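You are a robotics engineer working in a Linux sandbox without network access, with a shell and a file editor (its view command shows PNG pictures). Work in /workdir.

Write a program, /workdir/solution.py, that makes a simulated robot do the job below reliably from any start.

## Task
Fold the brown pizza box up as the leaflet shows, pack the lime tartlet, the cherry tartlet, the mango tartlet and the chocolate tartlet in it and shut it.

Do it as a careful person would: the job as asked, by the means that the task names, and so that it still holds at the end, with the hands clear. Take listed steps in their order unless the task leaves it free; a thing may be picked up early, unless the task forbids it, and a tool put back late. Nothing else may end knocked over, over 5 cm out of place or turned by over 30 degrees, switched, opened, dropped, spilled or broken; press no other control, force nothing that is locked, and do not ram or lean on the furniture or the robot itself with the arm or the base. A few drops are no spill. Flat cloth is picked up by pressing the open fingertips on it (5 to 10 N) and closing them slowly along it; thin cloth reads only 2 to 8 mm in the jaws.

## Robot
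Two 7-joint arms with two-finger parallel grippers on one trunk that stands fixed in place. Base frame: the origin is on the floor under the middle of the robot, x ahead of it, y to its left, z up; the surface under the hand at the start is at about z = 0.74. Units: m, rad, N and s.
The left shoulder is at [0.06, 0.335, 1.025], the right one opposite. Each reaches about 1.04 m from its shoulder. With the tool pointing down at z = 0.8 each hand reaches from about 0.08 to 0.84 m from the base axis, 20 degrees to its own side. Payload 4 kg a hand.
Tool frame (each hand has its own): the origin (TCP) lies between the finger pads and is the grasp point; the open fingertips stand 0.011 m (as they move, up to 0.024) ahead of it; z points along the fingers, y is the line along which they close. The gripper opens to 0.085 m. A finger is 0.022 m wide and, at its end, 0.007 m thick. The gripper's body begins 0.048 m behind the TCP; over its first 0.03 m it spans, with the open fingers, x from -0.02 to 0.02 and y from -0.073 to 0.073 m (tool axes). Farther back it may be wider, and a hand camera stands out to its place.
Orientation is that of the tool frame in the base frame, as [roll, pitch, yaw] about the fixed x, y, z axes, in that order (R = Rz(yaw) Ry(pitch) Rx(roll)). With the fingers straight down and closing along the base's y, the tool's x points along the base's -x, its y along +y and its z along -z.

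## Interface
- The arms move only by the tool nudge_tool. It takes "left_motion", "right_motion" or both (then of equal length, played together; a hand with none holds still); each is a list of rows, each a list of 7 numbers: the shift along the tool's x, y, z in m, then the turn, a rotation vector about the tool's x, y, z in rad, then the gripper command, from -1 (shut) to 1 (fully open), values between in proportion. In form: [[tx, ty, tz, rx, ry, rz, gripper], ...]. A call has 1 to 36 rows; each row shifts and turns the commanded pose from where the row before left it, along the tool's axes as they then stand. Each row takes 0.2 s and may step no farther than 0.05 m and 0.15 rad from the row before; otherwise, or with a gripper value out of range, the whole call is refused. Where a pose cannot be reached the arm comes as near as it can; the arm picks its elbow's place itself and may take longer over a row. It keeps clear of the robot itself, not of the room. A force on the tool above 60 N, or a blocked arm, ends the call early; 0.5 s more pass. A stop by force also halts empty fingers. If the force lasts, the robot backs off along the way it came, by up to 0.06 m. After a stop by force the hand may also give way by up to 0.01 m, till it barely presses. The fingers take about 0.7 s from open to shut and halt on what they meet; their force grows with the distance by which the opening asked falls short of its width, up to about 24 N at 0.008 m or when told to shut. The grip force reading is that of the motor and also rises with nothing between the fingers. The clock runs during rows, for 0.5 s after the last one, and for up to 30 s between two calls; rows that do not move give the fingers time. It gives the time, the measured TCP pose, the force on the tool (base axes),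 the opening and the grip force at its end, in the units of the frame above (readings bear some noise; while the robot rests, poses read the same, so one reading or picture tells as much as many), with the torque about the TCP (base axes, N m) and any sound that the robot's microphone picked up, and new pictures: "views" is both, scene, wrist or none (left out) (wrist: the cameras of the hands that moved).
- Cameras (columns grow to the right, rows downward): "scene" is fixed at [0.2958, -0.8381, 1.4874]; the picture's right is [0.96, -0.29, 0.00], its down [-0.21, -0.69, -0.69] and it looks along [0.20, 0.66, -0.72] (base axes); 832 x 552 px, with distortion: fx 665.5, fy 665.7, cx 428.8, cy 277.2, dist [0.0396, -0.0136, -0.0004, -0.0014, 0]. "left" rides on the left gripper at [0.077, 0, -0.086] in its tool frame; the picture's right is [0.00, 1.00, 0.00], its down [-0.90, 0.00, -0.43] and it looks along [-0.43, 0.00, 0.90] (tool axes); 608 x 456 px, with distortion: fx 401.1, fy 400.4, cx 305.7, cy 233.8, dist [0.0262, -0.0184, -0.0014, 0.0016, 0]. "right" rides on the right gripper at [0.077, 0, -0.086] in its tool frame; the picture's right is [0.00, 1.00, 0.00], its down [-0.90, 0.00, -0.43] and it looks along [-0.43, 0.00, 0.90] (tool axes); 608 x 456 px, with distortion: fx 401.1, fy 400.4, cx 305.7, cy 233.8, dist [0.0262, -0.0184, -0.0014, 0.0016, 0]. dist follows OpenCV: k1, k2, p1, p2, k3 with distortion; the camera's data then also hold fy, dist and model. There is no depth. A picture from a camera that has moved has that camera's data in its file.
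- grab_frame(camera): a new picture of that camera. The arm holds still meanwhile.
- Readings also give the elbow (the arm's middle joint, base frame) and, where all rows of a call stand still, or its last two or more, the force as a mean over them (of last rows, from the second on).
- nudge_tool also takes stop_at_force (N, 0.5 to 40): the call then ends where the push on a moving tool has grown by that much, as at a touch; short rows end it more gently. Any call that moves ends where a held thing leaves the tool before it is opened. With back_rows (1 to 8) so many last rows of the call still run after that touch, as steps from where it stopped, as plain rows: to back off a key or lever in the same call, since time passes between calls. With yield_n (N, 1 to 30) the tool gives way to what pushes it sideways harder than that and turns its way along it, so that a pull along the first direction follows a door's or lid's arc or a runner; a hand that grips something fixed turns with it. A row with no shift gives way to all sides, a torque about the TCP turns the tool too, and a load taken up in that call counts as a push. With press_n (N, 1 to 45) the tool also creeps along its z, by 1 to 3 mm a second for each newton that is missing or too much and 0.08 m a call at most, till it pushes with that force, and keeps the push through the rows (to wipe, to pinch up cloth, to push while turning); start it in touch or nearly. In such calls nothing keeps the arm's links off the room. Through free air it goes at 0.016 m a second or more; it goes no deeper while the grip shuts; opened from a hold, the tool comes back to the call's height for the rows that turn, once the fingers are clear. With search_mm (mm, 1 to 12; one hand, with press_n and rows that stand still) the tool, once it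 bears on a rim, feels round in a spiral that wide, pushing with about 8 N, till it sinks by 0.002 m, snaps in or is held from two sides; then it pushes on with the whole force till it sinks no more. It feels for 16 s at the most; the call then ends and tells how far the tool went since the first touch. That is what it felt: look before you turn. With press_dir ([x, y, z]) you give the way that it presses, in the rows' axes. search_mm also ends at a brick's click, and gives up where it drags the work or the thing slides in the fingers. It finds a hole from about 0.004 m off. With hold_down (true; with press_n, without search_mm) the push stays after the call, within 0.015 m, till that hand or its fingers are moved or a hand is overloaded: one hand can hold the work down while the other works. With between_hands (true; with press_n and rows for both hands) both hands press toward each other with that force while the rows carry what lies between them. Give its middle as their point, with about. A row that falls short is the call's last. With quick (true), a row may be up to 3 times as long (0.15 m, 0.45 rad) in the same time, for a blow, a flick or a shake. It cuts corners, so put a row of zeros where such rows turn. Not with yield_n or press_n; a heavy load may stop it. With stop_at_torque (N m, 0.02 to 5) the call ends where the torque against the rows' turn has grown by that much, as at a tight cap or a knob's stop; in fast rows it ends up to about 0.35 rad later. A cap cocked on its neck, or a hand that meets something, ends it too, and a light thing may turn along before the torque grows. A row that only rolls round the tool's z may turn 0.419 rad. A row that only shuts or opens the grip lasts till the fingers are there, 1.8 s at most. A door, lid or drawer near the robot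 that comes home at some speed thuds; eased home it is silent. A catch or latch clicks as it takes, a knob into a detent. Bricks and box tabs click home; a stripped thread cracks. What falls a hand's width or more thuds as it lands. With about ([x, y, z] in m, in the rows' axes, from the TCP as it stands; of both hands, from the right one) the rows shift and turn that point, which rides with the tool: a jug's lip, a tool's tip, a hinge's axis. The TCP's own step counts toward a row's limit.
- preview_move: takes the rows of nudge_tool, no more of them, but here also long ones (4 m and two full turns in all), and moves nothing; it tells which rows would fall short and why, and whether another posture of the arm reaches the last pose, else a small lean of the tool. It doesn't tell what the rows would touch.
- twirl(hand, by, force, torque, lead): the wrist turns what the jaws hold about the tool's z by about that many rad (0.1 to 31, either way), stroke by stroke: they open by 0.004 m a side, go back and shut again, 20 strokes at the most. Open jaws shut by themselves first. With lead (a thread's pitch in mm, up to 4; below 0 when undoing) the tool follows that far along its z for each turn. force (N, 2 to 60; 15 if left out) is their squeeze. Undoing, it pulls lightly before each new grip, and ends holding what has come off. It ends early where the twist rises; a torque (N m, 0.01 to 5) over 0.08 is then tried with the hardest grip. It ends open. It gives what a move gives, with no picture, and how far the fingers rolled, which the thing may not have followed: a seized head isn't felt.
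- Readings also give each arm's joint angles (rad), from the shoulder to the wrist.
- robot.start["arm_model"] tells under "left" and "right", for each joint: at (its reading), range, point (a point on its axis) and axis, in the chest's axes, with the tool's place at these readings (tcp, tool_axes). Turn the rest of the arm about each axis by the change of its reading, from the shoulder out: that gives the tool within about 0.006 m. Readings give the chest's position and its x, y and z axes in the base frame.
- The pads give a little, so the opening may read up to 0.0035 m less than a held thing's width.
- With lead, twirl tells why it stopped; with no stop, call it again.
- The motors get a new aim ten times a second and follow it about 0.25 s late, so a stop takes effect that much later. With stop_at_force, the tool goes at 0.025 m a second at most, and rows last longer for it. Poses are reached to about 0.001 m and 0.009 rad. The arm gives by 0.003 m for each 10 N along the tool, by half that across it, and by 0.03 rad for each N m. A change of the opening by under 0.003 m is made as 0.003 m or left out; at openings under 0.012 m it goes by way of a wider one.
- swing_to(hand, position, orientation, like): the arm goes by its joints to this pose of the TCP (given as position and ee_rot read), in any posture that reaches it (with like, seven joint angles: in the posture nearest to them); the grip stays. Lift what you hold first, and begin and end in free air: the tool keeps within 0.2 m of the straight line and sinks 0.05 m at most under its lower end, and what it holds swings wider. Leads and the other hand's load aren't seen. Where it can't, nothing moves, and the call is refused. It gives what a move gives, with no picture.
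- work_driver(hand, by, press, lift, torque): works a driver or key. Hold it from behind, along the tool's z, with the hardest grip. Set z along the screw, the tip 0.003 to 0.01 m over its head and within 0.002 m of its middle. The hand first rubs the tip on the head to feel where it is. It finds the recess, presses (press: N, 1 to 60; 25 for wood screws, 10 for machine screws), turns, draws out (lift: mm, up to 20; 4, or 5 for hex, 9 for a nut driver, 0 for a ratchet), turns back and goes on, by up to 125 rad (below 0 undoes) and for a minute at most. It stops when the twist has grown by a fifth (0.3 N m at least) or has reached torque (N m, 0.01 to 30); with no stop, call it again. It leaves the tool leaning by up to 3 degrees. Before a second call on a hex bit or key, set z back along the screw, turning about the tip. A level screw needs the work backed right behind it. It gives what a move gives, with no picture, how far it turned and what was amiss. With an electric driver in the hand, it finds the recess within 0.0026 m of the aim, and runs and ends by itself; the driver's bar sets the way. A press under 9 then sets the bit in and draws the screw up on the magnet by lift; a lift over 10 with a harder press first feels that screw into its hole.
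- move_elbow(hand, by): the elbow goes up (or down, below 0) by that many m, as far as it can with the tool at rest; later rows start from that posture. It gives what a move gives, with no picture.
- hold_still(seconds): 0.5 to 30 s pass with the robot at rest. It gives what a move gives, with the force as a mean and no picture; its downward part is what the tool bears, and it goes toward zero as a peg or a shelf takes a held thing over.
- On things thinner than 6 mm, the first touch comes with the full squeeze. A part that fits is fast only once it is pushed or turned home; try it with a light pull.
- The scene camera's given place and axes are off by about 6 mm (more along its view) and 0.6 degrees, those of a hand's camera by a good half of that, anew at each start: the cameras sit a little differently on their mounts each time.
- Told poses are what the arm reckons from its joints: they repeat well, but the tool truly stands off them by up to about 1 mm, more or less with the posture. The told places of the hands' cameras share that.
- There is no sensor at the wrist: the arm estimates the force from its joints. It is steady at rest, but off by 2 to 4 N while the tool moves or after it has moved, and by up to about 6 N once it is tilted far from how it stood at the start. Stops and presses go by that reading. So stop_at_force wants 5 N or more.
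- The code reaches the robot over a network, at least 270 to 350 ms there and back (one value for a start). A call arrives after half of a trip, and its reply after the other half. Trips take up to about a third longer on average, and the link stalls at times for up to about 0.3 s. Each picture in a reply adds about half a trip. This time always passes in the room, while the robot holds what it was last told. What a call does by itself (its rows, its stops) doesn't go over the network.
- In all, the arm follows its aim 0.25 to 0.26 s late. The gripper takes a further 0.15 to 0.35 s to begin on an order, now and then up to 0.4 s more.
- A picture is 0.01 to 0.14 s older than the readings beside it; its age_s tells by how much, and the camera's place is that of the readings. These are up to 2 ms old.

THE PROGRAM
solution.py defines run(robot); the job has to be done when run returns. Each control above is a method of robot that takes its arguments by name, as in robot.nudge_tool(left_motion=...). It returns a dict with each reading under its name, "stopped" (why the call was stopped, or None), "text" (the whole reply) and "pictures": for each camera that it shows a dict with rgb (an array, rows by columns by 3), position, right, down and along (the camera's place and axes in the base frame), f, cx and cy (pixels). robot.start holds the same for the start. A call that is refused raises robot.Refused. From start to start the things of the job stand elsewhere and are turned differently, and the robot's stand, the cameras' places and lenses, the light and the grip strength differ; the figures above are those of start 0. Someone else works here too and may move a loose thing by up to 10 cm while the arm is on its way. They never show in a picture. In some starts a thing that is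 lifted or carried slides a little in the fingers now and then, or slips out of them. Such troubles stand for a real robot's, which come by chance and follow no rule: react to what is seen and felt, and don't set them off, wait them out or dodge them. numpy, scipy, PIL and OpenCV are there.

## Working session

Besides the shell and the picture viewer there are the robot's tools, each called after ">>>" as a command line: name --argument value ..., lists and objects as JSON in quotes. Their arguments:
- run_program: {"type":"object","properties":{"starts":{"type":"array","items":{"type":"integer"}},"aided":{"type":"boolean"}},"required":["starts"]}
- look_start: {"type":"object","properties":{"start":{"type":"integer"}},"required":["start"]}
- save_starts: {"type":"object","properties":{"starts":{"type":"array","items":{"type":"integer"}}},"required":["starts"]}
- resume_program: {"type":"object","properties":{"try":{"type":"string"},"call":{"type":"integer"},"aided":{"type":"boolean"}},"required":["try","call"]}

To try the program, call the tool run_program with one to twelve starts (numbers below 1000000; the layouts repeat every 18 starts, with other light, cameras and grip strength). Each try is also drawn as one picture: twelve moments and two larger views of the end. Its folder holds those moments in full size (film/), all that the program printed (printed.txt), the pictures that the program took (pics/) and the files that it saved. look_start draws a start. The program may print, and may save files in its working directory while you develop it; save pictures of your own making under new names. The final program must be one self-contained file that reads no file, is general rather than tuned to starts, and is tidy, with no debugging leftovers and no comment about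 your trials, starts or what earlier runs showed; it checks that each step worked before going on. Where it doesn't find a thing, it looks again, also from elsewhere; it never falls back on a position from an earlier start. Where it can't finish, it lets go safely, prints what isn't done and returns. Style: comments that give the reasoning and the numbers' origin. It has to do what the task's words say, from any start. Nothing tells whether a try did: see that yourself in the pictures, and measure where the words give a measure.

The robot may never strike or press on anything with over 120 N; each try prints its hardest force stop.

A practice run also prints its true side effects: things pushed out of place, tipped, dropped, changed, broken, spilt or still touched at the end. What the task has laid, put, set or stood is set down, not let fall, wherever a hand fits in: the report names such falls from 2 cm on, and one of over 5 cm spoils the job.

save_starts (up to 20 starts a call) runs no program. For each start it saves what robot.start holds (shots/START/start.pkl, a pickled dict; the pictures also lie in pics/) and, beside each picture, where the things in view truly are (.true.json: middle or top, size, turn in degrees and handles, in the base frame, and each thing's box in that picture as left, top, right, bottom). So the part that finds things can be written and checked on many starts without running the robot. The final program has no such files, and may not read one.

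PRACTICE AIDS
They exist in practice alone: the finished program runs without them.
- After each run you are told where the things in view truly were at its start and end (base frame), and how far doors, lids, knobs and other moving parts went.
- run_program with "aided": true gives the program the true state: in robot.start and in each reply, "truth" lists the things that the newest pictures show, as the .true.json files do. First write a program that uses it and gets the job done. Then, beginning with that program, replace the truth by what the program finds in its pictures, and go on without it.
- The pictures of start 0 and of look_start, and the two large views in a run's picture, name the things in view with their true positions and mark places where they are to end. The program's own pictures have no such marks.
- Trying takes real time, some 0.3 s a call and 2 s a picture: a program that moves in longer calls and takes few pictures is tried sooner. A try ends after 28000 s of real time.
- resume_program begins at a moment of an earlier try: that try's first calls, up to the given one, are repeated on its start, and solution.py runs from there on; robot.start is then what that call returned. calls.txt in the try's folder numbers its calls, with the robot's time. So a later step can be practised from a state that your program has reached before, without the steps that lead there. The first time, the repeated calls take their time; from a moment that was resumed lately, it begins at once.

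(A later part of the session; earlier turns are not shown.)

>>> run_program --starts '[51,57,47,40,42,44,52,53]'

```text
start 51: the program ran to its end; ended at 817 s after 214 calls; force stops 0; side effects: none; picture: runs/089_start51/film.png
truly, at the start (base frame, m): brown pizza box middle [0.645, -0.053, 0.741], turned -8.0 degrees; lime tartlet middle [0.539, 0.329, 0.755], turned -127.0 degrees; brown pizza box inside top [0.646, -0.052, 0.743], turned -8.0 degrees; cherry tartlet middle [0.613, -0.382, 0.755], turned -115.0 degrees; mango tartlet middle [0.727, 0.367, 0.755], turned 175.0 degrees; chocolate tartlet middle [0.733, -0.299, 0.755], turned 100.0 degrees; brown pizza box left lid wing middle [0.575, 0.193, 0.741], turned to 0.0 degrees (shut 90.0, open 0.0); brown pizza box left back ear middle [0.55, 0.079, 0.741], turned to 0.0 degrees (shut 90.0, open 0.0); brown pizza box lid middle [0.677, 0.176, 0.741], turned to 0.0 degrees (shut 90.0, open 0.0); brown pizza box lid flap middle [0.692, 0.283, 0.741], turned to 0.0 degrees (shut 90.0, open 0.0); brown pizza box left front ear middle [0.517, -0.157, 0.741], turned to -0.0 degrees (shut 90.0, open 0.0); brown pizza box back wall middle [0.662, 0.064, 0.741], turned to -0.0 degrees (shut 90.0, open 0.0); brown pizza box inner wall middle [0.622, -0.219, 0.741], turned to 0.0 degrees (shut 90.0, open 0.0); brown pizza box wall top middle [0.626, -0.195, 0.741], turned to 0.0 degrees (shut 90.0, open 0.0); brown pizza box front wall middle [0.629, -0.17, 0.741], turned to -0.0 degrees (shut 90.0, open 0.0); brown pizza box left side middle [0.533, -0.038, 0.741], turned to 0.0 degrees (shut 90.0, open 0.0)
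truly, at the end (base frame, m): brown pizza box middle [0.624, -0.072, 0.741], turned 1.0 degrees; brown pizza box inside top [0.624, -0.071, 0.743], turned 1.0 degrees; brown pizza box wall top middle [0.625, -0.166, 0.784], turned to 91.2 degrees (shut 90.0, open 0.0); brown pizza box front wall middle [0.625, -0.169, 0.763], turned to 89.3 degrees (shut 90.0, open 0.0); brown pizza box lid flap middle [0.625, -0.158, 0.765], turned to 85.9 degrees (shut 90.0, open 0.0); brown pizza box inner wall middle [0.625, -0.162, 0.763], turned to 87.9 degrees (shut 90.0, open 0.0); brown pizza box lid middle [0.624, -0.065, 0.783], turned to 93.6 degrees (shut 90.0, open 0.0); brown pizza box right lid wing middle [0.709, -0.067, 0.767], turned to 94.5 degrees (shut 90.0, open 0.0); brown pizza box left lid wing middle [0.537, -0.069, 0.767], turned to 92.8 degrees (shut 90.0, open 0.0); brown pizza box right side middle [0.715, -0.071, 0.763], turned to 89.8 degrees (shut 90.0, open 0.0); brown pizza box left side middle [0.532, -0.073, 0.763], turned to 89.3 degrees (shut 90.0, open 0.0); brown pizza box back wall middle [0.623, 0.025, 0.763], turned to 87.1 degrees (shut 90.0, open 0.0); box leaflet middle [0.934, -0.097, 0.873], turned -83.0 degrees
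truly, parts that move: brown pizza box left lid wing turns from 90 (shut) to 0 (open) degrees: 0 at the start, 0 to 155.7 on the way, 92.8 at the end; brown pizza box left back ear turns from 90 (shut) to 0 (open) degrees: 0 at the start, -27.9 to 144.6 on the way, 85.4 at the end; brown pizza box lid turns from 90 (shut) to 0 (open) degrees: 0 at the start, -1.3 to 93.6 on the way, 93.6 at the end; brown pizza box lid flap turns from 90 (shut) to 0 (open) degrees: 0 at the start, 0 to 114.7 on the way, 85.9 at the end; brown pizza box left front ear turns from 90 (shut) to 0 (open) degrees: -0 at the start, -27.9 to 144.5 on the way, 89.5 at the end; brown pizza box back wall turns from 90 (shut) to 0 (open) degrees: -0 at the start, -0.2 to 90.6 on the way, 87.1 at the end; brown pizza box inner wall turns from 90 (shut) to 0 (open) degrees: 0 at the start, 0 to 105.7 on the way, 87.9 at the end; brown pizza box wall top turns from 90 (shut) to 0 (open) degrees: 0 at the start, 0 to 97.8 on the way, 91.2 at the end
[202] packed lime[34.7 40.3] cherry[ 36.6 -35.1] chocolate[-36.9 -35. ] mango[-35.3  41. ]
[214] finished

start 57: the program ran to its end; ended at 796 s after 206 calls; force stops 0; side effects: none; picture: runs/089_start57/film.png
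truly, at the start (base frame, m): brown pizza box middle [0.575, -0.197, 0.741], turned -5.0 degrees; lime tartlet middle [0.761, 0.269, 0.755], turned -99.0 degrees; brown pizza box inside top [0.575, -0.195, 0.743], turned -5.0 degrees; cherry tartlet middle [0.64, -0.5, 0.755], turned -70.0 degrees; mango tartlet middle [0.596, 0.292, 0.755], turned 106.0 degrees; chocolate tartlet middle [0.786, -0.383, 0.755], turned -86.0 degrees; brown pizza box inner wall middle [0.559, -0.363, 0.741], turned to 0.0 degrees (shut 90.0, open 0.0); brown pizza box wall top middle [0.561, -0.339, 0.741], turned to 0.0 degrees (shut 90.0, open 0.0); brown pizza box front wall middle [0.563, -0.314, 0.741], turned to -0.0 degrees (shut 90.0, open 0.0); brown pizza box left front ear middle [0.451, -0.306, 0.741], turned to -0.0 degrees (shut 90.0, open 0.0); brown pizza box right front ear middle [0.676, -0.327, 0.741], turned to -0.0 degrees (shut 90.0, open 0.0); brown pizza box left side middle [0.462, -0.186, 0.741], turned to 0.0 degrees (shut 90.0, open 0.0); brown pizza box left lid wing middle [0.493, 0.046, 0.741], turned to 0.0 degrees (shut 90.0, open 0.0); brown pizza box right side middle [0.687, -0.207, 0.741], turned to 0.0 degrees (shut 90.0, open 0.0); brown pizza box lid flap middle [0.607, 0.142, 0.741], turned to 0.0 degrees (shut 90.0, open 0.0); brown pizza box lid middle [0.596, 0.034, 0.741], turned to 0.0 degrees (shut 90.0, open 0.0)
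truly, at the end (base frame, m): brown pizza box middle [0.568, -0.106, 0.741], turned 0.0 degrees; brown pizza box inside top [0.568, -0.104, 0.743], turned 0.0 degrees; brown pizza box wall top middle [0.567, -0.2, 0.784], turned to 91.0 degrees (shut 90.0, open 0.0); brown pizza box front wall middle [0.567, -0.203, 0.763], turned to 89.3 degrees (shut 90.0, open 0.0); brown pizza box lid flap middle [0.567, -0.191, 0.765], turned to 85.8 degrees (shut 90.0, open 0.0); brown pizza box inner wall middle [0.567, -0.196, 0.763], turned to 88.0 degrees (shut 90.0, open 0.0); brown pizza box lid middle [0.568, -0.099, 0.783], turned to 93.7 degrees (shut 90.0, open 0.0); brown pizza box left lid wing middle [0.482, -0.101, 0.766], turned to 93.9 degrees (shut 90.0, open 0.0); brown pizza box right lid wing middle [0.653, -0.102, 0.766], turned to 94.4 degrees (shut 90.0, open 0.0); brown pizza box left side middle [0.476, -0.106, 0.763], turned to 89.6 degrees (shut 90.0, open 0.0); brown pizza box right side middle [0.659, -0.106, 0.763], turned to 89.3 degrees (shut 90.0, open 0.0); brown pizza box back wall middle [0.568, -0.008, 0.763], turned to 87.1 degrees (shut 90.0, open 0.0); box leaflet middle [0.829, -0.07, 0.873], turned -98.0 degrees
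truly, parts that move: brown pizza box inner wall turns from 90 (shut) to 0 (open) degrees: 0 at the start, 0 to 106.3 on the way, 88 at the end; brown pizza box wall top turns from 90 (shut) to 0 (open) degrees: 0 at the start, 0 to 97.5 on the way, 91 at the end; brown pizza box front wall turns from 90 (shut) to 0 (open) degrees: -0 at the start, -0 to 92.1 on the way, 89.3 at the end; brown pizza box left front ear turns from 90 (shut) to 0 (open) degrees: -0 at the start, -27.9 to 152.7 on the way, 89.5 at the end; brown pizza box right front ear turns from 90 (shut) to 0 (open) degrees: -0 at the start, -27.9 to 147.3 on the way, 89.5 at the end; brown pizza box left side turns from 90 (shut) to 0 (open) degrees: 0 at the start, 0 to 146.4 on the way, 89.6 at the end; brown pizza box left lid wing turns from 90 (shut) to 0 (open) degrees: 0 at the start, 0 to 157.6 on the way, 93.9 at the end; brown pizza box right side turns from 90 (shut) to 0 (open) degrees: 0 at the start, 0 to 146.5 on the way, 89.3 at the end
[194] packed cherry[ 35.2 -32.5] chocolate[-35.3 -34.2] lime[33.7 41.1] mango[-37.   41.9]
[206] finished

start 47: the program ran to its end; ended at 825 s after 216 calls; force stops 0; side effects: none; picture: runs/089_start47/film.png
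truly, at the start (base frame, m): brown pizza box middle [0.594, 0.064, 0.741], turned 168.0 degrees; lime tartlet middle [0.613, 0.391, 0.755], turned 145.0 degrees; brown pizza box inside top [0.594, 0.062, 0.743], turned 168.0 degrees; cherry tartlet middle [0.48, -0.336, 0.755], turned 38.0 degrees; mango tartlet middle [0.799, 0.408, 0.755], turned -168.0 degrees; chocolate tartlet middle [0.679, -0.343, 0.755], turned -90.0 degrees; brown pizza box right front ear middle [0.509, 0.205, 0.741], turned to -0.0 degrees (shut 90.0, open 0.0); brown pizza box wall top middle [0.624, 0.204, 0.741], turned to 0.0 degrees (shut 90.0, open 0.0); brown pizza box front wall middle [0.619, 0.18, 0.741], turned to -0.0 degrees (shut 90.0, open 0.0); brown pizza box inner wall middle [0.629, 0.228, 0.741], turned to 0.0 degrees (shut 90.0, open 0.0); brown pizza box right side middle [0.484, 0.087, 0.741], turned to 0.0 degrees (shut 90.0, open 0.0); brown pizza box right lid wing middle [0.444, -0.144, 0.741], turned to 0.0 degrees (shut 90.0, open 0.0); brown pizza box right back ear middle [0.459, -0.028, 0.741], turned to 0.0 degrees (shut 90.0, open 0.0); brown pizza box lid middle [0.546, -0.162, 0.741], turned to 0.0 degrees (shut 90.0, open 0.0); brown pizza box back wall middle [0.57, -0.052, 0.741], turned to -0.0 degrees (shut 90.0, open 0.0); brown pizza box left front ear middle [0.73, 0.158, 0.741], turned to -0.0 degrees (shut 90.0, open 0.0)
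truly, at the end (base frame, m): brown pizza box middle [0.554, 0.069, 0.741], turned 178.0 degrees; brown pizza box inside top [0.554, 0.068, 0.743], turned 178.0 degrees; brown pizza box wall top middle [0.557, 0.163, 0.785], turned to 89.9 degrees (shut 90.0, open 0.0); brown pizza box front wall middle [0.557, 0.166, 0.763], turned to 89.3 degrees (shut 90.0, open 0.0); brown pizza box lid flap middle [0.557, 0.154, 0.765], turned to 85.9 degrees (shut 90.0, open 0.0); brown pizza box inner wall middle [0.557, 0.159, 0.763], turned to 89.2 degrees (shut 90.0, open 0.0); brown pizza box lid middle [0.554, 0.062, 0.783], turned to 93.6 degrees (shut 90.0, open 0.0); brown pizza box right lid wing middle [0.468, 0.068, 0.767], turned to 94.1 degrees (shut 90.0, open 0.0); brown pizza box left lid wing middle [0.64, 0.062, 0.767], turned to 92.7 degrees (shut 90.0, open 0.0); brown pizza box right side middle [0.462, 0.073, 0.763], turned to 89.6 degrees (shut 90.0, open 0.0); brown pizza box left side middle [0.646, 0.066, 0.763], turned to 89.2 degrees (shut 90.0, open 0.0); brown pizza box back wall middle [0.55, -0.028, 0.763], turned to 87.1 degrees (shut 90.0, open 0.0); box leaflet middle [0.886, 0.054, 0.873], turned -90.0 degrees
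truly, parts that move: brown pizza box right front ear turns from 90 (shut) to 0 (open) degrees: -0 at the start, -27.3 to 149.2 on the way, 89.5 at the end; brown pizza box wall top turns from 90 (shut) to 0 (open) degrees: 0 at the start, 0 to 97.6 on the way, 89.9 at the end; brown pizza box front wall turns from 90 (shut) to 0 (open) degrees: -0 at the start, -0.1 to 91.8 on the way, 89.3 at the end; brown pizza box inner wall turns from 90 (shut) to 0 (open) degrees: 0 at the start, 0 to 105.9 on the way, 89.2 at the end; brown pizza box right side turns from 90 (shut) to 0 (open) degrees: 0 at the start, 0 to 145.8 on the way, 89.6 at the end; brown pizza box right lid wing turns from 90 (shut) to 0 (open) degrees: 0 at the start, 0 to 157.6 on the way, 94.1 at the end; brown pizza box right back ear turns from 90 (shut) to 0 (open) degrees: 0 at the start, -27.3 to 146.4 on the way, 85.7 at the end; brown pizza box lid turns from 90 (shut) to 0 (open) degrees: 0 at the start, -1.2 to 93.6 on the way, 93.6 at the end
[167]   trouble: the cherry tartlet slipped out
[204] packed lime[ 35.9 -32.9] cherry[34.3 40.6] chocolate[-35.7  42.9] mango[-37.1 -31.5]
[216] finished

start 40: the program ran to its end; ended at 897 s after 235 calls; force stops 0; side effects: none; picture: runs/089_start40/film.png
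truly, at the start (base frame, m): brown pizza box middle [0.507, -0.144, 0.741], turned 14.0 degrees; lime tartlet middle [0.624, 0.248, 0.755], turned -44.0 degrees; brown pizza box inside top [0.506, -0.142, 0.743], turned 14.0 degrees; cherry tartlet middle [0.565, -0.374, 0.755], turned -65.0 degrees; mango tartlet middle [0.834, 0.117, 0.755], turned -2.0 degrees; chocolate tartlet middle [0.689, -0.41, 0.755], turned 116.0 degrees; brown pizza box inner wall middle [0.549, -0.306, 0.741], turned to 0.0 degrees (shut 90.0, open 0.0); brown pizza box wall top middle [0.543, -0.282, 0.741], turned to -0.0 degrees (shut 90.0, open 0.0); brown pizza box front wall middle [0.536, -0.258, 0.741], turned to -0.0 degrees (shut 90.0, open 0.0); brown pizza box left front ear middle [0.427, -0.288, 0.741], turned to 0.0 degrees (shut 90.0, open 0.0); brown pizza box right front ear middle [0.646, -0.232, 0.741], turned to -0.0 degrees (shut 90.0, open 0.0); brown pizza box left side middle [0.397, -0.172, 0.741], turned to 0.0 degrees (shut 90.0, open 0.0); brown pizza box right side middle [0.616, -0.115, 0.741], turned to 0.0 degrees (shut 90.0, open 0.0); brown pizza box lid middle [0.449, 0.08, 0.741], turned to -0.0 degrees (shut 90.0, open 0.0); brown pizza box back wall middle [0.477, -0.029, 0.741], turned to -0.0 degrees (shut 90.0, open 0.0); brown pizza box right lid wing middle [0.549, 0.109, 0.741], turned to 0.0 degrees (shut 90.0, open 0.0)
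truly, at the end (base frame, m): brown pizza box middle [0.534, -0.105, 0.741], turned 1.0 degrees; brown pizza box inside top [0.534, -0.103, 0.743], turned 1.0 degrees; brown pizza box wall top middle [0.535, -0.198, 0.784], turned to 91.1 degrees (shut 90.0, open 0.0); brown pizza box front wall middle [0.535, -0.201, 0.763], turned to 89.3 degrees (shut 90.0, open 0.0); brown pizza box lid flap middle [0.535, -0.19, 0.764], turned to 85.8 degrees (shut 90.0, open 0.0); brown pizza box inner wall middle [0.535, -0.194, 0.763], turned to 87.9 degrees (shut 90.0, open 0.0); brown pizza box lid middle [0.534, -0.097, 0.783], turned to 93.8 degrees (shut 90.0, open 0.0); brown pizza box left lid wing middle [0.449, -0.101, 0.766], turned to 94.9 degrees (shut 90.0, open 0.0); brown pizza box right lid wing middle [0.62, -0.099, 0.766], turned to 95.5 degrees (shut 90.0, open 0.0); brown pizza box left side middle [0.443, -0.105, 0.763], turned to 89.3 degrees (shut 90.0, open 0.0); brown pizza box right side middle [0.626, -0.104, 0.763], turned to 89.3 degrees (shut 90.0, open 0.0); brown pizza box back wall middle [0.533, -0.007, 0.763], turned to 87.2 degrees (shut 90.0, open 0.0); box leaflet middle [0.886, -0.164, 0.873], turned -86.0 degrees
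truly, parts that move: brown pizza box inner wall turns from 90 (shut) to 0 (open) degrees: 0 at the start, 0 to 105.7 on the way, 87.9 at the end; brown pizza box wall top turns from 90 (shut) to 0 (open) degrees: -0 at the start, -0 to 97.8 on the way, 91.1 at the end; brown pizza box front wall turns from 90 (shut) to 0 (open) degrees: -0 at the start, -0 to 91.8 on the way, 89.3 at the end; brown pizza box left front ear turns from 90 (shut) to 0 (open) degrees: 0 at the start, -30.2 to 150.7 on the way, 89.5 at the end; brown pizza box right front ear turns from 90 (shut) to 0 (open) degrees: -0 at the start, -27.9 to 148.8 on the way, 89.5 at the end; brown pizza box left side turns from 90 (shut) to 0 (open) degrees: 0 at the start, 0 to 147.1 on the way, 89.3 at the end; brown pizza box right side turns from 90 (shut) to 0 (open) degrees: 0 at the start, 0 to 146.5 on the way, 89.3 at the end; brown pizza box lid turns from 90 (shut) to 0 (open) degrees: -0 at the start, -1.1 to 93.8 on the way, 93.8 at the end
[205] packed cherry[ 36.  -32.7] chocolate[-36.3 -32.5] lime[38.  40.7] mango[-33.8  42.5]
[217]   trouble: the lid does not stay shut
[235] finished

start 42: the program ran to its end; ended at 859 s after 227 calls; force stops 0; side effects: none; picture: runs/089_start42/film.png
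truly, at the start (base frame, m): brown pizza box middle [0.609, -0.133, 0.741], turned 5.0 degrees; lime tartlet middle [0.512, 0.276, 0.755], turned 56.0 degrees; brown pizza box inside top [0.609, -0.131, 0.743], turned 5.0 degrees; cherry tartlet middle [0.546, -0.415, 0.755], turned -139.0 degrees; mango tartlet middle [0.709, 0.263, 0.755], turned 47.0 degrees; chocolate tartlet middle [0.675, -0.465, 0.755], turned -177.0 degrees; brown pizza box lid middle [0.588, 0.097, 0.741], turned to 0.0 degrees (shut 90.0, open 0.0); brown pizza box left lid wing middle [0.484, 0.091, 0.741], turned to 0.0 degrees (shut 90.0, open 0.0); brown pizza box left front ear middle [0.508, -0.263, 0.741], turned to 0.0 degrees (shut 90.0, open 0.0); brown pizza box back wall middle [0.598, -0.015, 0.741], turned to -0.0 degrees (shut 90.0, open 0.0); brown pizza box left back ear middle [0.486, -0.026, 0.741], turned to 0.0 degrees (shut 90.0, open 0.0); brown pizza box lid flap middle [0.578, 0.205, 0.741], turned to 0.0 degrees (shut 90.0, open 0.0); brown pizza box right lid wing middle [0.691, 0.11, 0.741], turned to 0.0 degrees (shut 90.0, open 0.0); brown pizza box left side middle [0.497, -0.144, 0.741], turned to 0.0 degrees (shut 90.0, open 0.0); brown pizza box front wall middle [0.62, -0.251, 0.741], turned to -0.0 degrees (shut 90.0, open 0.0); brown pizza box wall top middle [0.623, -0.276, 0.741], turned to 0.0 degrees (shut 90.0, open 0.0)
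truly, at the end (base frame, m): brown pizza box middle [0.572, -0.1, 0.741], turned 1.0 degrees; brown pizza box inside top [0.572, -0.098, 0.743], turned 1.0 degrees; brown pizza box wall top middle [0.574, -0.193, 0.785], turned to 89.8 degrees (shut 90.0, open 0.0); brown pizza box front wall middle [0.574, -0.196, 0.763], turned to 89.3 degrees (shut 90.0, open 0.0); brown pizza box inner wall middle [0.574, -0.189, 0.763], turned to 89.3 degrees (shut 90.0, open 0.0); brown pizza box lid flap middle [0.574, -0.185, 0.764], turned to 85.6 degrees (shut 90.0, open 0.0); brown pizza box lid middle [0.572, -0.092, 0.783], turned to 94.0 degrees (shut 90.0, open 0.0); brown pizza box left lid wing middle [0.487, -0.097, 0.766], turned to 94.8 degrees (shut 90.0, open 0.0); brown pizza box right lid wing middle [0.658, -0.094, 0.766], turned to 94.7 degrees (shut 90.0, open 0.0); brown pizza box left side middle [0.481, -0.101, 0.763], turned to 89.7 degrees (shut 90.0, open 0.0); brown pizza box right side middle [0.664, -0.098, 0.763], turned to 89.3 degrees (shut 90.0, open 0.0); brown pizza box back wall middle [0.571, -0.002, 0.763], turned to 87.2 degrees (shut 90.0, open 0.0); box leaflet middle [0.937, -0.21, 0.873], turned -107.0 degrees
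truly, parts that move: brown pizza box lid turns from 90 (shut) to 0 (open) degrees: 0 at the start, -1.1 to 94 on the way, 94 at the end; brown pizza box left lid wing turns from 90 (shut) to 0 (open) degrees: 0 at the start, 0 to 158.8 on the way, 94.8 at the end; brown pizza box left front ear turns from 90 (shut) to 0 (open) degrees: 0 at the start, -27.9 to 148.5 on the way, 89.5 at the end; brown pizza box back wall turns from 90 (shut) to 0 (open) degrees: -0 at the start, -0.1 to 90.9 on the way, 87.2 at the end; brown pizza box left back ear turns from 90 (shut) to 0 (open) degrees: 0 at the start, -27.9 to 147.9 on the way, 89.3 at the end; brown pizza box lid flap turns from 90 (shut) to 0 (open) degrees: 0 at the start, 0 to 115.4 on the way, 85.6 at the end; brown pizza box right lid wing turns from 90 (shut) to 0 (open) degrees: 0 at the start, 0 to 158.9 on the way, 94.7 at the end; brown pizza box left side turns from 90 (shut) to 0 (open) degrees: 0 at the start, 0 to 146.5 on the way, 89.7 at the end
[202]   trouble: a move ended early (stopped in row 19 (right hand): the held thing left the tool; the commanded pose is now the measured one)
[215] packed lime[34.8 41.3] cherry[ 34.9 -33.3] chocolate[-36.7 -32.7] mango[-35.4  41.7]
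[227] finished

start 44: the program ran to its end; ended at 843 s after 221 calls; force stops 0; side effects: none; picture: runs/089_start44/film.png
truly, at the start (base frame, m): brown pizza box middle [0.541, -0.139, 0.741], turned -26.0 degrees; lime tartlet middle [0.447, 0.292, 0.755], turned 148.0 degrees; brown pizza box inside top [0.542, -0.138, 0.743], turned -26.0 degrees; cherry tartlet middle [0.506, -0.447, 0.755], turned 179.0 degrees; mango tartlet middle [0.59, 0.35, 0.755], turned -135.0 degrees; chocolate tartlet middle [0.609, -0.472, 0.755], turned 6.0 degrees; brown pizza box right front ear middle [0.591, -0.297, 0.741], turned to 0.0 degrees (shut 90.0, open 0.0); brown pizza box wall top middle [0.479, -0.268, 0.741], turned to 0.0 degrees (shut 90.0, open 0.0); brown pizza box inner wall middle [0.468, -0.29, 0.741], turned to 0.0 degrees (shut 90.0, open 0.0); brown pizza box front wall middle [0.49, -0.246, 0.741], turned to -0.0 degrees (shut 90.0, open 0.0); brown pizza box left lid wing middle [0.55, 0.117, 0.741], turned to 0.0 degrees (shut 90.0, open 0.0); brown pizza box left back ear middle [0.491, 0.016, 0.741], turned to 0.0 degrees (shut 90.0, open 0.0); brown pizza box right side middle [0.643, -0.189, 0.741], turned to 0.0 degrees (shut 90.0, open 0.0); brown pizza box lid middle [0.642, 0.069, 0.741], turned to 0.0 degrees (shut 90.0, open 0.0); brown pizza box back wall middle [0.593, -0.033, 0.741], turned to -0.0 degrees (shut 90.0, open 0.0); brown pizza box left front ear middle [0.387, -0.199, 0.741], turned to 0.0 degrees (shut 90.0, open 0.0)
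truly, at the end (base frame, m): brown pizza box middle [0.54, -0.106, 0.741], turned 0.0 degrees; brown pizza box inside top [0.54, -0.104, 0.743], turned 0.0 degrees; brown pizza box wall top middle [0.54, -0.199, 0.785], turned to 90.0 degrees (shut 90.0, open 0.0); brown pizza box front wall middle [0.54, -0.202, 0.763], turned to 89.3 degrees (shut 90.0, open 0.0); brown pizza box inner wall middle [0.54, -0.195, 0.763], turned to 89.1 degrees (shut 90.0, open 0.0); brown pizza box lid flap middle [0.54, -0.191, 0.764], turned to 85.8 degrees (shut 90.0, open 0.0); brown pizza box lid middle [0.54, -0.099, 0.783], turned to 93.8 degrees (shut 90.0, open 0.0); brown pizza box right lid wing middle [0.626, -0.102, 0.766], turned to 94.4 degrees (shut 90.0, open 0.0); brown pizza box left lid wing middle [0.454, -0.101, 0.766], turned to 93.4 degrees (shut 90.0, open 0.0); brown pizza box right side middle [0.632, -0.106, 0.763], turned to 89.3 degrees (shut 90.0, open 0.0); brown pizza box left side middle [0.449, -0.105, 0.763], turned to 89.6 degrees (shut 90.0, open 0.0); brown pizza box back wall middle [0.541, -0.008, 0.763], turned to 87.1 degrees (shut 90.0, open 0.0); box leaflet middle [0.877, -0.193, 0.873], turned -108.0 degrees
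truly, parts that move: brown pizza box right front ear turns from 90 (shut) to 0 (open) degrees: 0 at the start, -27.9 to 148.4 on the way, 89.5 at the end; brown pizza box wall top turns from 90 (shut) to 0 (open) degrees: 0 at the start, 0 to 97.7 on the way, 90 at the end; brown pizza box inner wall turns from 90 (shut) to 0 (open) degrees: 0 at the start, 0 to 104.6 on the way, 89.1 at the end; brown pizza box front wall turns from 90 (shut) to 0 (open) degrees: -0 at the start, -0.1 to 91.9 on the way, 89.3 at the end; brown pizza box left lid wing turns from 90 (shut) to 0 (open) degrees: 0 at the start, 0 to 157 on the way, 93.4 at the end; brown pizza box left back ear turns from 90 (shut) to 0 (open) degrees: 0 at the start, -27.9 to 146.3 on the way, 89.3 at the end; brown pizza box right side turns from 90 (shut) to 0 (open) degrees: 0 at the start, 0 to 146.4 on the way, 89.3 at the end; brown pizza box lid turns from 90 (shut) to 0 (open) degrees: 0 at the start, -1.2 to 93.8 on the way, 93.8 at the end
[149]   trouble: the lime tartlet was not where it had been
[195]   trouble: a move ended early (stopped in row 10 (right hand): the held thing left the tool; the commanded pose is now the measured one)
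[209] packed lime[36.2 41.3] mango[-34.3  42.9] cherry[ 34.6 -32.7] chocolate[-35.8 -33.1]
[221] finished

start 52: the program ran to its end; ended at 851 s after 228 calls; force stops 0; side effects: none; picture: runs/089_start52/film.png
truly, at the start (base frame, m): brown pizza box middle [0.542, -0.037, 0.741], turned -16.0 degrees; lime tartlet middle [0.396, 0.157, 0.755], turned -148.0 degrees; brown pizza box inside top [0.543, -0.035, 0.743], turned -16.0 degrees; cherry tartlet middle [0.442, -0.383, 0.755], turned 96.0 degrees; mango tartlet middle [0.639, 0.377, 0.755], turned -12.0 degrees; chocolate tartlet middle [0.523, -0.318, 0.755], turned -8.0 degrees; brown pizza box left lid wing middle [0.507, 0.217, 0.741], turned to 0.0 degrees (shut 90.0, open 0.0); brown pizza box lid middle [0.606, 0.185, 0.741], turned to 0.0 degrees (shut 90.0, open 0.0); brown pizza box left back ear middle [0.466, 0.107, 0.741], turned to 0.0 degrees (shut 90.0, open 0.0); brown pizza box lid flap middle [0.636, 0.29, 0.741], turned to 0.0 degrees (shut 90.0, open 0.0); brown pizza box inner wall middle [0.496, -0.198, 0.741], turned to 0.0 degrees (shut 90.0, open 0.0); brown pizza box back wall middle [0.575, 0.077, 0.741], turned to -0.0 degrees (shut 90.0, open 0.0); brown pizza box wall top middle [0.503, -0.175, 0.741], turned to 0.0 degrees (shut 90.0, open 0.0); brown pizza box front wall middle [0.51, -0.151, 0.741], turned to -0.0 degrees (shut 90.0, open 0.0); brown pizza box left front ear middle [0.401, -0.122, 0.741], turned to 0.0 degrees (shut 90.0, open 0.0); brown pizza box right front ear middle [0.618, -0.184, 0.741], turned to 0.0 degrees (shut 90.0, open 0.0)
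truly, at the end (base frame, m): brown pizza box middle [0.539, -0.072, 0.741], turned -1.0 degrees; brown pizza box inside top [0.539, -0.07, 0.743], turned -1.0 degrees; brown pizza box wall top middle [0.538, -0.165, 0.784], turned to 91.1 degrees (shut 90.0, open 0.0); brown pizza box front wall middle [0.538, -0.168, 0.763], turned to 89.3 degrees (shut 90.0, open 0.0); brown pizza box inner wall middle [0.538, -0.161, 0.763], turned to 88.0 degrees (shut 90.0, open 0.0); brown pizza box lid flap middle [0.538, -0.157, 0.764], turned to 85.7 degrees (shut 90.0, open 0.0); brown pizza box lid middle [0.539, -0.065, 0.783], turned to 93.8 degrees (shut 90.0, open 0.0); brown pizza box right lid wing middle [0.625, -0.068, 0.766], turned to 93.3 degrees (shut 90.0, open 0.0); brown pizza box left lid wing middle [0.453, -0.066, 0.766], turned to 94.0 degrees (shut 90.0, open 0.0); brown pizza box right side middle [0.631, -0.073, 0.763], turned to 89.3 degrees (shut 90.0, open 0.0); brown pizza box left side middle [0.448, -0.07, 0.763], turned to 89.6 degrees (shut 90.0, open 0.0); brown pizza box back wall middle [0.541, 0.026, 0.763], turned to 87.1 degrees (shut 90.0, open 0.0); box leaflet middle [0.871, -0.027, 0.873], turned -81.0 degrees
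truly, parts that move: brown pizza box left lid wing turns from 90 (shut) to 0 (open) degrees: 0 at the start, 0 to 157.6 on the way, 94 at the end; brown pizza box lid turns from 90 (shut) to 0 (open) degrees: 0 at the start, -1.2 to 93.8 on the way, 93.8 at the end; brown pizza box left back ear turns from 90 (shut) to 0 (open) degrees: 0 at the start, -27.9 to 148.2 on the way, 89.3 at the end; brown pizza box lid flap turns from 90 (shut) to 0 (open) degrees: 0 at the start, 0 to 112.6 on the way, 85.7 at the end; brown pizza box inner wall turns from 90 (shut) to 0 (open) degrees: 0 at the start, 0 to 106.4 on the way, 88 at the end; brown pizza box back wall turns from 90 (shut) to 0 (open) degrees: -0 at the start, -0.2 to 90.6 on the way, 87.1 at the end; brown pizza box wall top turns from 90 (shut) to 0 (open) degrees: 0 at the start, 0 to 97.7 on the way, 91.1 at the end; brown pizza box front wall turns from 90 (shut) to 0 (open) degrees: -0 at the start, -0.1 to 92.1 on the way, 89.3 at the end
[216] packed lime[34.6 39.3] mango[-37.7  41.1] chocolate[-34.7 -33.8] cherry[ 36.6 -34.2]
[228] finished

start 53: the program ran to its end; ended at 805 s after 211 calls; force stops 0; side effects: none; picture: runs/089_start53/film.png
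truly, at the start (base frame, m): brown pizza box middle [0.561, 0.004, 0.741], turned -19.0 degrees; lime tartlet middle [0.497, 0.279, 0.755], turned -158.0 degrees; brown pizza box inside top [0.562, 0.006, 0.743], turned -19.0 degrees; cherry tartlet middle [0.49, -0.468, 0.755], turned 135.0 degrees; mango tartlet middle [0.482, 0.414, 0.755], turned 42.0 degrees; chocolate tartlet middle [0.575, -0.367, 0.755], turned -87.0 degrees; brown pizza box left back ear middle [0.492, 0.152, 0.741], turned to 0.0 degrees (shut 90.0, open 0.0); brown pizza box left lid wing middle [0.538, 0.259, 0.741], turned to 0.0 degrees (shut 90.0, open 0.0); brown pizza box back wall middle [0.599, 0.116, 0.741], turned to -0.0 degrees (shut 90.0, open 0.0); brown pizza box inner wall middle [0.507, -0.155, 0.741], turned to 0.0 degrees (shut 90.0, open 0.0); brown pizza box lid middle [0.635, 0.223, 0.741], turned to 0.0 degrees (shut 90.0, open 0.0); brown pizza box wall top middle [0.515, -0.132, 0.741], turned to 0.0 degrees (shut 90.0, open 0.0); brown pizza box right front ear middle [0.629, -0.146, 0.741], turned to 0.0 degrees (shut 90.0, open 0.0); brown pizza box left side middle [0.454, 0.04, 0.741], turned to 0.0 degrees (shut 90.0, open 0.0); brown pizza box front wall middle [0.523, -0.108, 0.741], turned to -0.0 degrees (shut 90.0, open 0.0); brown pizza box lid flap middle [0.67, 0.326, 0.741], turned to 0.0 degrees (shut 90.0, open 0.0)
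truly, at the end (base frame, m): brown pizza box middle [0.571, -0.075, 0.741], turned 0.0 degrees; brown pizza box inside top [0.571, -0.073, 0.743], turned 0.0 degrees; brown pizza box wall top middle [0.571, -0.168, 0.785], turned to 90.3 degrees (shut 90.0, open 0.0); brown pizza box front wall middle [0.571, -0.172, 0.763], turned to 89.3 degrees (shut 90.0, open 0.0); brown pizza box inner wall middle [0.571, -0.164, 0.763], turned to 88.8 degrees (shut 90.0, open 0.0); brown pizza box lid flap middle [0.571, -0.16, 0.764], turned to 85.6 degrees (shut 90.0, open 0.0); brown pizza box lid middle [0.571, -0.068, 0.783], turned to 93.9 degrees (shut 90.0, open 0.0); brown pizza box right lid wing middle [0.657, -0.071, 0.766], turned to 94.8 degrees (shut 90.0, open 0.0); brown pizza box left lid wing middle [0.486, -0.07, 0.766], turned to 93.8 degrees (shut 90.0, open 0.0); brown pizza box right side middle [0.663, -0.076, 0.763], turned to 89.7 degrees (shut 90.0, open 0.0); brown pizza box left side middle [0.48, -0.074, 0.763], turned to 89.7 degrees (shut 90.0, open 0.0); brown pizza box back wall middle [0.572, 0.023, 0.763], turned to 87.2 degrees (shut 90.0, open 0.0); box leaflet middle [0.918, -0.16, 0.873], turned -91.0 degrees
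truly, parts that move: brown pizza box left back ear turns from 90 (shut) to 0 (open) degrees: 0 at the start, -27.9 to 147.7 on the way, 89.3 at the end; brown pizza box left lid wing turns from 90 (shut) to 0 (open) degrees: 0 at the start, 0 to 157.3 on the way, 93.8 at the end; brown pizza box back wall turns from 90 (shut) to 0 (open) degrees: -0 at the start, -0.2 to 90.6 on the way, 87.2 at the end; brown pizza box inner wall turns from 90 (shut) to 0 (open) degrees: 0 at the start, 0 to 106.8 on the way, 88.8 at the end; brown pizza box lid turns from 90 (shut) to 0 (open) degrees: 0 at the start, -1.1 to 93.9 on the way, 93.9 at the end; brown pizza box wall top turns from 90 (shut) to 0 (open) degrees: 0 at the start, 0 to 97.7 on the way, 90.3 at the end; brown pizza box right front ear turns from 90 (shut) to 0 (open) degrees: 0 at the start, -27.9 to 147.5 on the way, 89.5 at the end; brown pizza box left side turns from 90 (shut) to 0 (open) degrees: 0 at the start, 0 to 146.3 on the way, 89.7 at the end
[199] packed mango[-35.5  38.4] lime[35.1 39.3] chocolate[-35.2 -35.4] cherry[ 36.9 -35.3]
[211] finished
```

```bash
cd /workdir; for r in runs/089_*; do echo == $r; grep -E "LOOK.*(wing|flap|floor|ear)" $r/log.txt | grep -oE "(near|far) (back |front )?(wing|ear)=[0-9.]*|flap=[0-9.]*|floor=[0-9.]*" | sed 's/near /n/; s/far /f/; s/front /f/; s/back /b/' | tr '\n' ' '; echo; grep -o "refine [0-9.]*" $r/log.txt | awk '{printf "%s ", $2}'; grep -o "bias[-0-9.]*" $r/log.txt | tail -1; done; awk '/STEP 14/{f=1} f' runs/089_start40/log.txt | sed 's/np.float64//g' | cut -c1-170
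```

```text
== runs/089_start40
nfear=79.6 ffear=79.4 nbear=83.0 fbear=83.0 floor=36.7 nwing=93.8 floor=36.0 fwing=94.2 floor=35.5 flap=64.6 floor=35.4 
0.49 1.00 0.99 1.00 0.93 0.85 1.00 1.00 0.94 1.00 1.00 0.97 0.97 0.90 0.98 0.95 0.93 0.94 0.95 0.71 0.49 0.57 0.57 0.57 0.45 0.70 bias-0.5
== runs/089_start42
nfear=79.7 ffear=78.5 nbear=83.0 fbear=83.0 floor=37.4 nwing=92.0 floor=36.6 fwing=93.7 floor=36.0 flap=67.5 floor=35.7 
0.85 0.99 1.00 1.00 0.98 0.94 0.86 1.00 0.99 0.99 0.97 0.93 0.94 0.96 0.91 0.95 0.94 0.96 0.97 0.96 0.96 0.97 bias1.1
== runs/089_start44
nfear=81.0 ffear=82.6 nbear=83.0 fbear=83.0 floor=37.3 nwing=91.8 floor=36.4 fwing=93.6 floor=35.9 flap=67.1 floor=35.5 
0.97 0.99 0.99 0.94 0.86 0.99 1.00 1.00 1.00 1.00 0.97 0.98 0.99 0.99 0.94 0.98 0.95 0.98 0.99 0.95 0.97 bias0.2
== runs/089_start47
nfear=82.3 ffear=81.8 nbear=83.0 fbear=83.0 floor=37.6 nwing=92.0 floor=36.7 fwing=91.7 floor=36.2 flap=67.8 floor=35.7 
0.54 1.00 0.99 0.92 0.85 0.99 0.99 0.99 0.96 0.93 0.93 0.94 0.94 0.98 0.97 0.97 0.96 0.96 0.96 0.89 bias0.7
== runs/089_start51
nfear=78.6 ffear=81.3 nbear=83.0 fbear=83.0 floor=37.2 nwing=91.2 floor=36.8 fwing=93.1 floor=36.2 flap=67.0 floor=35.9 
0.76 0.99 1.00 1.00 0.93 0.86 1.00 0.99 0.99 1.00 0.98 0.97 0.97 0.98 0.98 0.97 0.98 0.98 0.98 0.98 bias1.9
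== runs/089_start52
nfear=73.5 ffear=73.6 nbear=83.0 fbear=83.0 floor=36.4 nwing=92.2 floor=35.8 fwing=91.6 floor=35.0 flap=65.5 floor=34.9 
0.61 0.98 0.98 0.94 0.97 0.93 0.85 0.99 0.99 0.80 0.98 0.98 0.98 0.97 0.92 0.93 0.98 0.97 0.97 0.96 0.71 bias0.6
== runs/089_start53
nfear=78.0 ffear=82.1 nbear=83.0 fbear=83.0 floor=37.4 nwing=91.7 floor=36.7 fwing=93.0 floor=36.1 flap=71.2 floor=35.7 
0.61 0.98 0.94 0.99 0.93 0.87 0.99 0.99 0.97 0.99 0.97 0.95 0.95 0.96 0.96 0.97 0.96 0.97 0.97 0.98 bias1.7
== runs/089_start57
nfear=77.1 ffear=76.1 nbear=83.0 fbear=83.0 floor=37.0 nwing=91.8 floor=36.1 fwing=92.9 floor=35.4 flap=65.4 floor=35.2 
0.70 1.00 1.00 0.94 0.85 1.00 0.99 0.94 0.99 0.97 0.96 0.97 0.92 0.98 0.97 0.97 0.94 0.96 0.96 bias-0.1
[205] STEP 14 shut the lid
[206] 787s approach<shut:1061 l[ -0.2 360.8 280.4] F[-1.5 -1.6  2.1] r[   0.1 -119.4  256.6] F[ 1.1 -1.9 -0.8]
[207] 790s approach<shut:1062 l[ -0.5 325.5 152.8] F[-3.9 -1.2  2.3] r[  -0.9 -104.7   28.7] F[ 1.  -0.7 -0.8]
[208] 795s shut<attempt:1351 l[-0.6 80.5 80. ] F[-1.9 -2.3  0.6] r[  -0.7 -105.7   28.7] F[ 1.  -0.6 -0.6]
[209] 799s shut<attempt:1355 l[-0.5 15.1 74.6] F[-2.4 -0.3  1.4] r[  -0.9 -105.2   29.1] F[ 1.6  0.4 -1.7]
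[210] 804s shut<attempt:1359 l[-0.5 16.2 75.6] F[-1.6 -1.9 -0.1] r[ -1.5 -94.   45.8] F[  1.7   3.5 -10.7]
[211] 807s shut<attempt:1362 l[-0.9 13.4 56.7] F[-1.3 -4.8 -7.1] r[ -1.5 -94.   45.7] F[  1.4   3.4 -10.3]
[212] 812s shut<attempt:1366 l[-1.5 12.4 51.3] F[-2.5 -2.1  0.9] r[ -1.1 -64.6  48.6] F[ 0.7  0.4 -2.1]
[213] 815s shut<attempt:1369 l[  0.3 180.2 129.9] F[-3.7 -0.2  1.7] r[ -1.1 -64.7  48.5] F[ 0.9  0.7 -1. ]
[214] 820s shut<attempt:1370 l[  0.6 179.7 129.8] F[-3.7 -0.1  2.2] r[ -1.1 -64.6  48.6] F[ 0.9  0.6 -1. ]
[215] 822s shut<attempt:1371 l[  0.6 179.7 129.8] F[-3.5 -0.4  2.1] r[ -1.1 -80.1 124.9] F[ 0.2 -1.6 -0.6]
[216] 826s shut<attempt:1372 l[  0.6 179.7 129.8] F[-3.3 -0.3  2.2] r[ -1.  -80.1 125.3] F[ 0.7 -1.4 -0.6]
[217] 830s shoot<shoot_box:754 l[532.3  99.5 320.2] F[-3.1  0.4 -0.8] r[ 534.8 -237.1  240. ] F[ 0.1 -0.5 -0.7]
[217]   refine 0.71 [ 534.  -104.8    0.5] {'lid': (75.8)}
[217]   LOOK box[ 534.  -104.8    0.5] lid=75.8/None bias-0.5 | 
[217]   trouble: the lid does not stay shut
[218] 833s withdraw<attempt:251 l[  0.2 204.9 320.2] F[-3.   0.3 -0.5] r[  -0.4 -131.7  239.9] F[ 0.1 -0.2 -0.7]
[219] 835s shoot<shoot_box:754 l[532.3 102.4 320.3] F[-3.5  0.8 -0.6] r[ 534.8 -234.5  239.9] F[ 1.1 -0.9 -0.2]
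[219]   refine 0.49 [ 533.9 -105.4    0.4] {'lid': (59.2)}
[220] 838s shoot<shoot_box:754 l[532.  101.5 369.5] F[-2.3  0.   0.5] r[ 534.4 -235.4  289.6] F[ 0.6  0.3 -1. ]
[220]   refine 0.57 [ 533.8 -105.5    0.4] {'lid': (43.0)}
[221] 842s shoot<shoot_box:754 l[533.2 101.5 319.8] F[-3.1  2.   1.6] r[ 535.  -235.3  239.9] F[ 1.4 -0.3 -2.3]
[221]   refine 0.57 [ 533.8 -105.3    0.5] {'lid': (56.5)}
[221]   LOOK box[ 533.8 -105.3    0.5] lid=56.5/None bias-0.5 | 
[222] 847s approach<shut:1061 l[  0.2 359.8 280. ] F[-1.7  2.   1.5] r[  -0.1 -119.5  189.6] F[ 2.  -1.2 -1.3]
[223] 850s approach<shut:1062 l[ -0.1 326.  152.6] F[-3.6 -1.2  1.2] r[  -0.5 -104.9   27.8] F[ 3.5  1.  -1.2]
[224] 855s shut<attempt:1351 l[-0.6 80.1 79.9] F[-2.2 -0.9  1.9] r[  -0.4 -105.1   27.8] F[ 2.8 -0.8 -1.8]
[225] 858s shut<attempt:1355 l[-0.5 16.  74.1] F[-2.  -0.9  1. ] r[  -0.4 -105.    27.7] F[ 2.7 -0.9 -1.8]
[226] 863s shut<attempt:1359 l[-0.6 16.1 74.4] F[-2.  -1.1  1.5] r[ -1.8 -93.3  45.7] F[  3.1   1.3 -11. ]
[227] 867s shut<attempt:1362 l[-2.  12.5 51.1] F[-0.9 -0.6  1.7] r[ -1.7 -93.3  45.7] F[  3.    1.3 -11. ]
[228] 871s shut<attempt:1366 l[-1.7 12.5 51.2] F[-1.5 -1.6  1.5] r[ -1.3 -65.1  47.8] F[ 1.2  0.4 -2. ]
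[229] 874s shut<attempt:1369 l[ -0.1 180.7 129.9] F[-3.6  0.5  2.5] r[ -1.4 -65.   47.8] F[ 1.5  0.5 -2. ]
[230] 879s shut<attempt:1370 l[  0.  180.7 129.8] F[-3.6  0.3  2.6] r[ -1.4 -65.   47.8] F[ 1.5  0.4 -2. ]
[231] 882s shut<attempt:1371 l[  0.  180.7 129.8] F[-3.3 -0.1  3. ] r[ -0.5 -81.  125.1] F[ 2.  -1.3 -2. ]
[232] 886s shut<attempt:1372 l[  0.  180.7 129.8] F[-3.5  0.1  2.9] r[ -0.5 -80.8 124.8] F[ 1.9 -1.1 -2.1]
[233] 890s shoot<shoot_box:754 l[532.3 101.9 319.7] F[-1.8  1.1  0.8] r[ 534.2 -235.9  239.4] F[ 1.6 -0.1 -2.5]
[233]   refine 0.57 [ 534.  -103.6    0.4] {'lid': (76.3)}
[234] 893s shoot<shoot_box:754 l[532.3 103.5 369.2] F[-2.2 -1.5  0.7] r[ 534.8 -234.1  290.3] F[ 1.9 -1.3 -1.9]
[234]   refine 0.45 [ 533.9 -103.9    0.5] {'lid': (44.2)}
[235] 897s shoot<shoot_box:754 l[532.6 103.5 320.4] F[-1.1  1.3  0.9] r[ 534.9 -234.2  239.2] F[ 2.7 -0.1 -2. ]
[235]   refine 0.70 [ 534.3 -103.9    0.5] {'lid': (83.8)}
[235]   LOOK box[ 534.3 -103.9    0.5] lid=83.8/None bias-0.5 | 
[235] END 14 897s box[ 534.3 -103.9    0.5] lid=83.8/None
[235] finished
```

```bash
cd /workdir; ls; ls runs | tail -20; wc -l src/*.py; cat src/mk.sh
```

```text
__pycache__
dev
pics
runs
shots
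solution.py
src
src_bak10
src_bak6
src_bak7
src_bak8
src_bak9
start0
084_start32
085_start36
085_start37
085_start38
085_start39
085_start41
085_start43
085_start50
085_start64
086_start37
087_start37
088_start37
089_start40
089_start42
089_start44
089_start47
089_start51
089_start52
089_start53
089_start57
   13 src/p0.py
   74 src/p1.py
  165 src/p2.py
  254 src/p3.py
   79 src/p4.py
  126 src/p5.py
  762 src/p6.py
   16 src/t1.py
   22 src/t2.py
   86 src/tail.py
 1597 total
#!/bin/bash
# mk.sh final | mk.sh dev ["extra python"] | mk.sh res "TRY:STEP ..." ["extra python"]
cd /workdir; cat src/p0.py src/p[1-6].py > solution.py 2>/dev/null
[ "$1" = final ] && exit
cat src/tail.py >> solution.py
if [ "$1" = res ]; then python3 - $2 <<'P'
import sys,base64,pickle
out={}
for a in sys.argv[1:]:
    t,s=a.split(':'); b=open(f'runs/{t}/state{s}.pkl','rb').read(); c=pickle.loads(b)[1]
    tm={int(l.split()[0]):float(l.split()[1]) for l in open(f'runs/{t}/calls.txt') if l.split()[0].isdigit()}[c]
    out[tm]=base64.b64encode(b); print(t,'step',s,'call',c,'time',tm)
open('solution.py','a').write('RESUME='+repr(out)+'\n')
P
echo "$3" >> solution.py; else echo "$2" >> solution.py; fi
python3 -m pyflakes solution.py 2>/dev/null | head; python3 -m py_compile solution.py
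```

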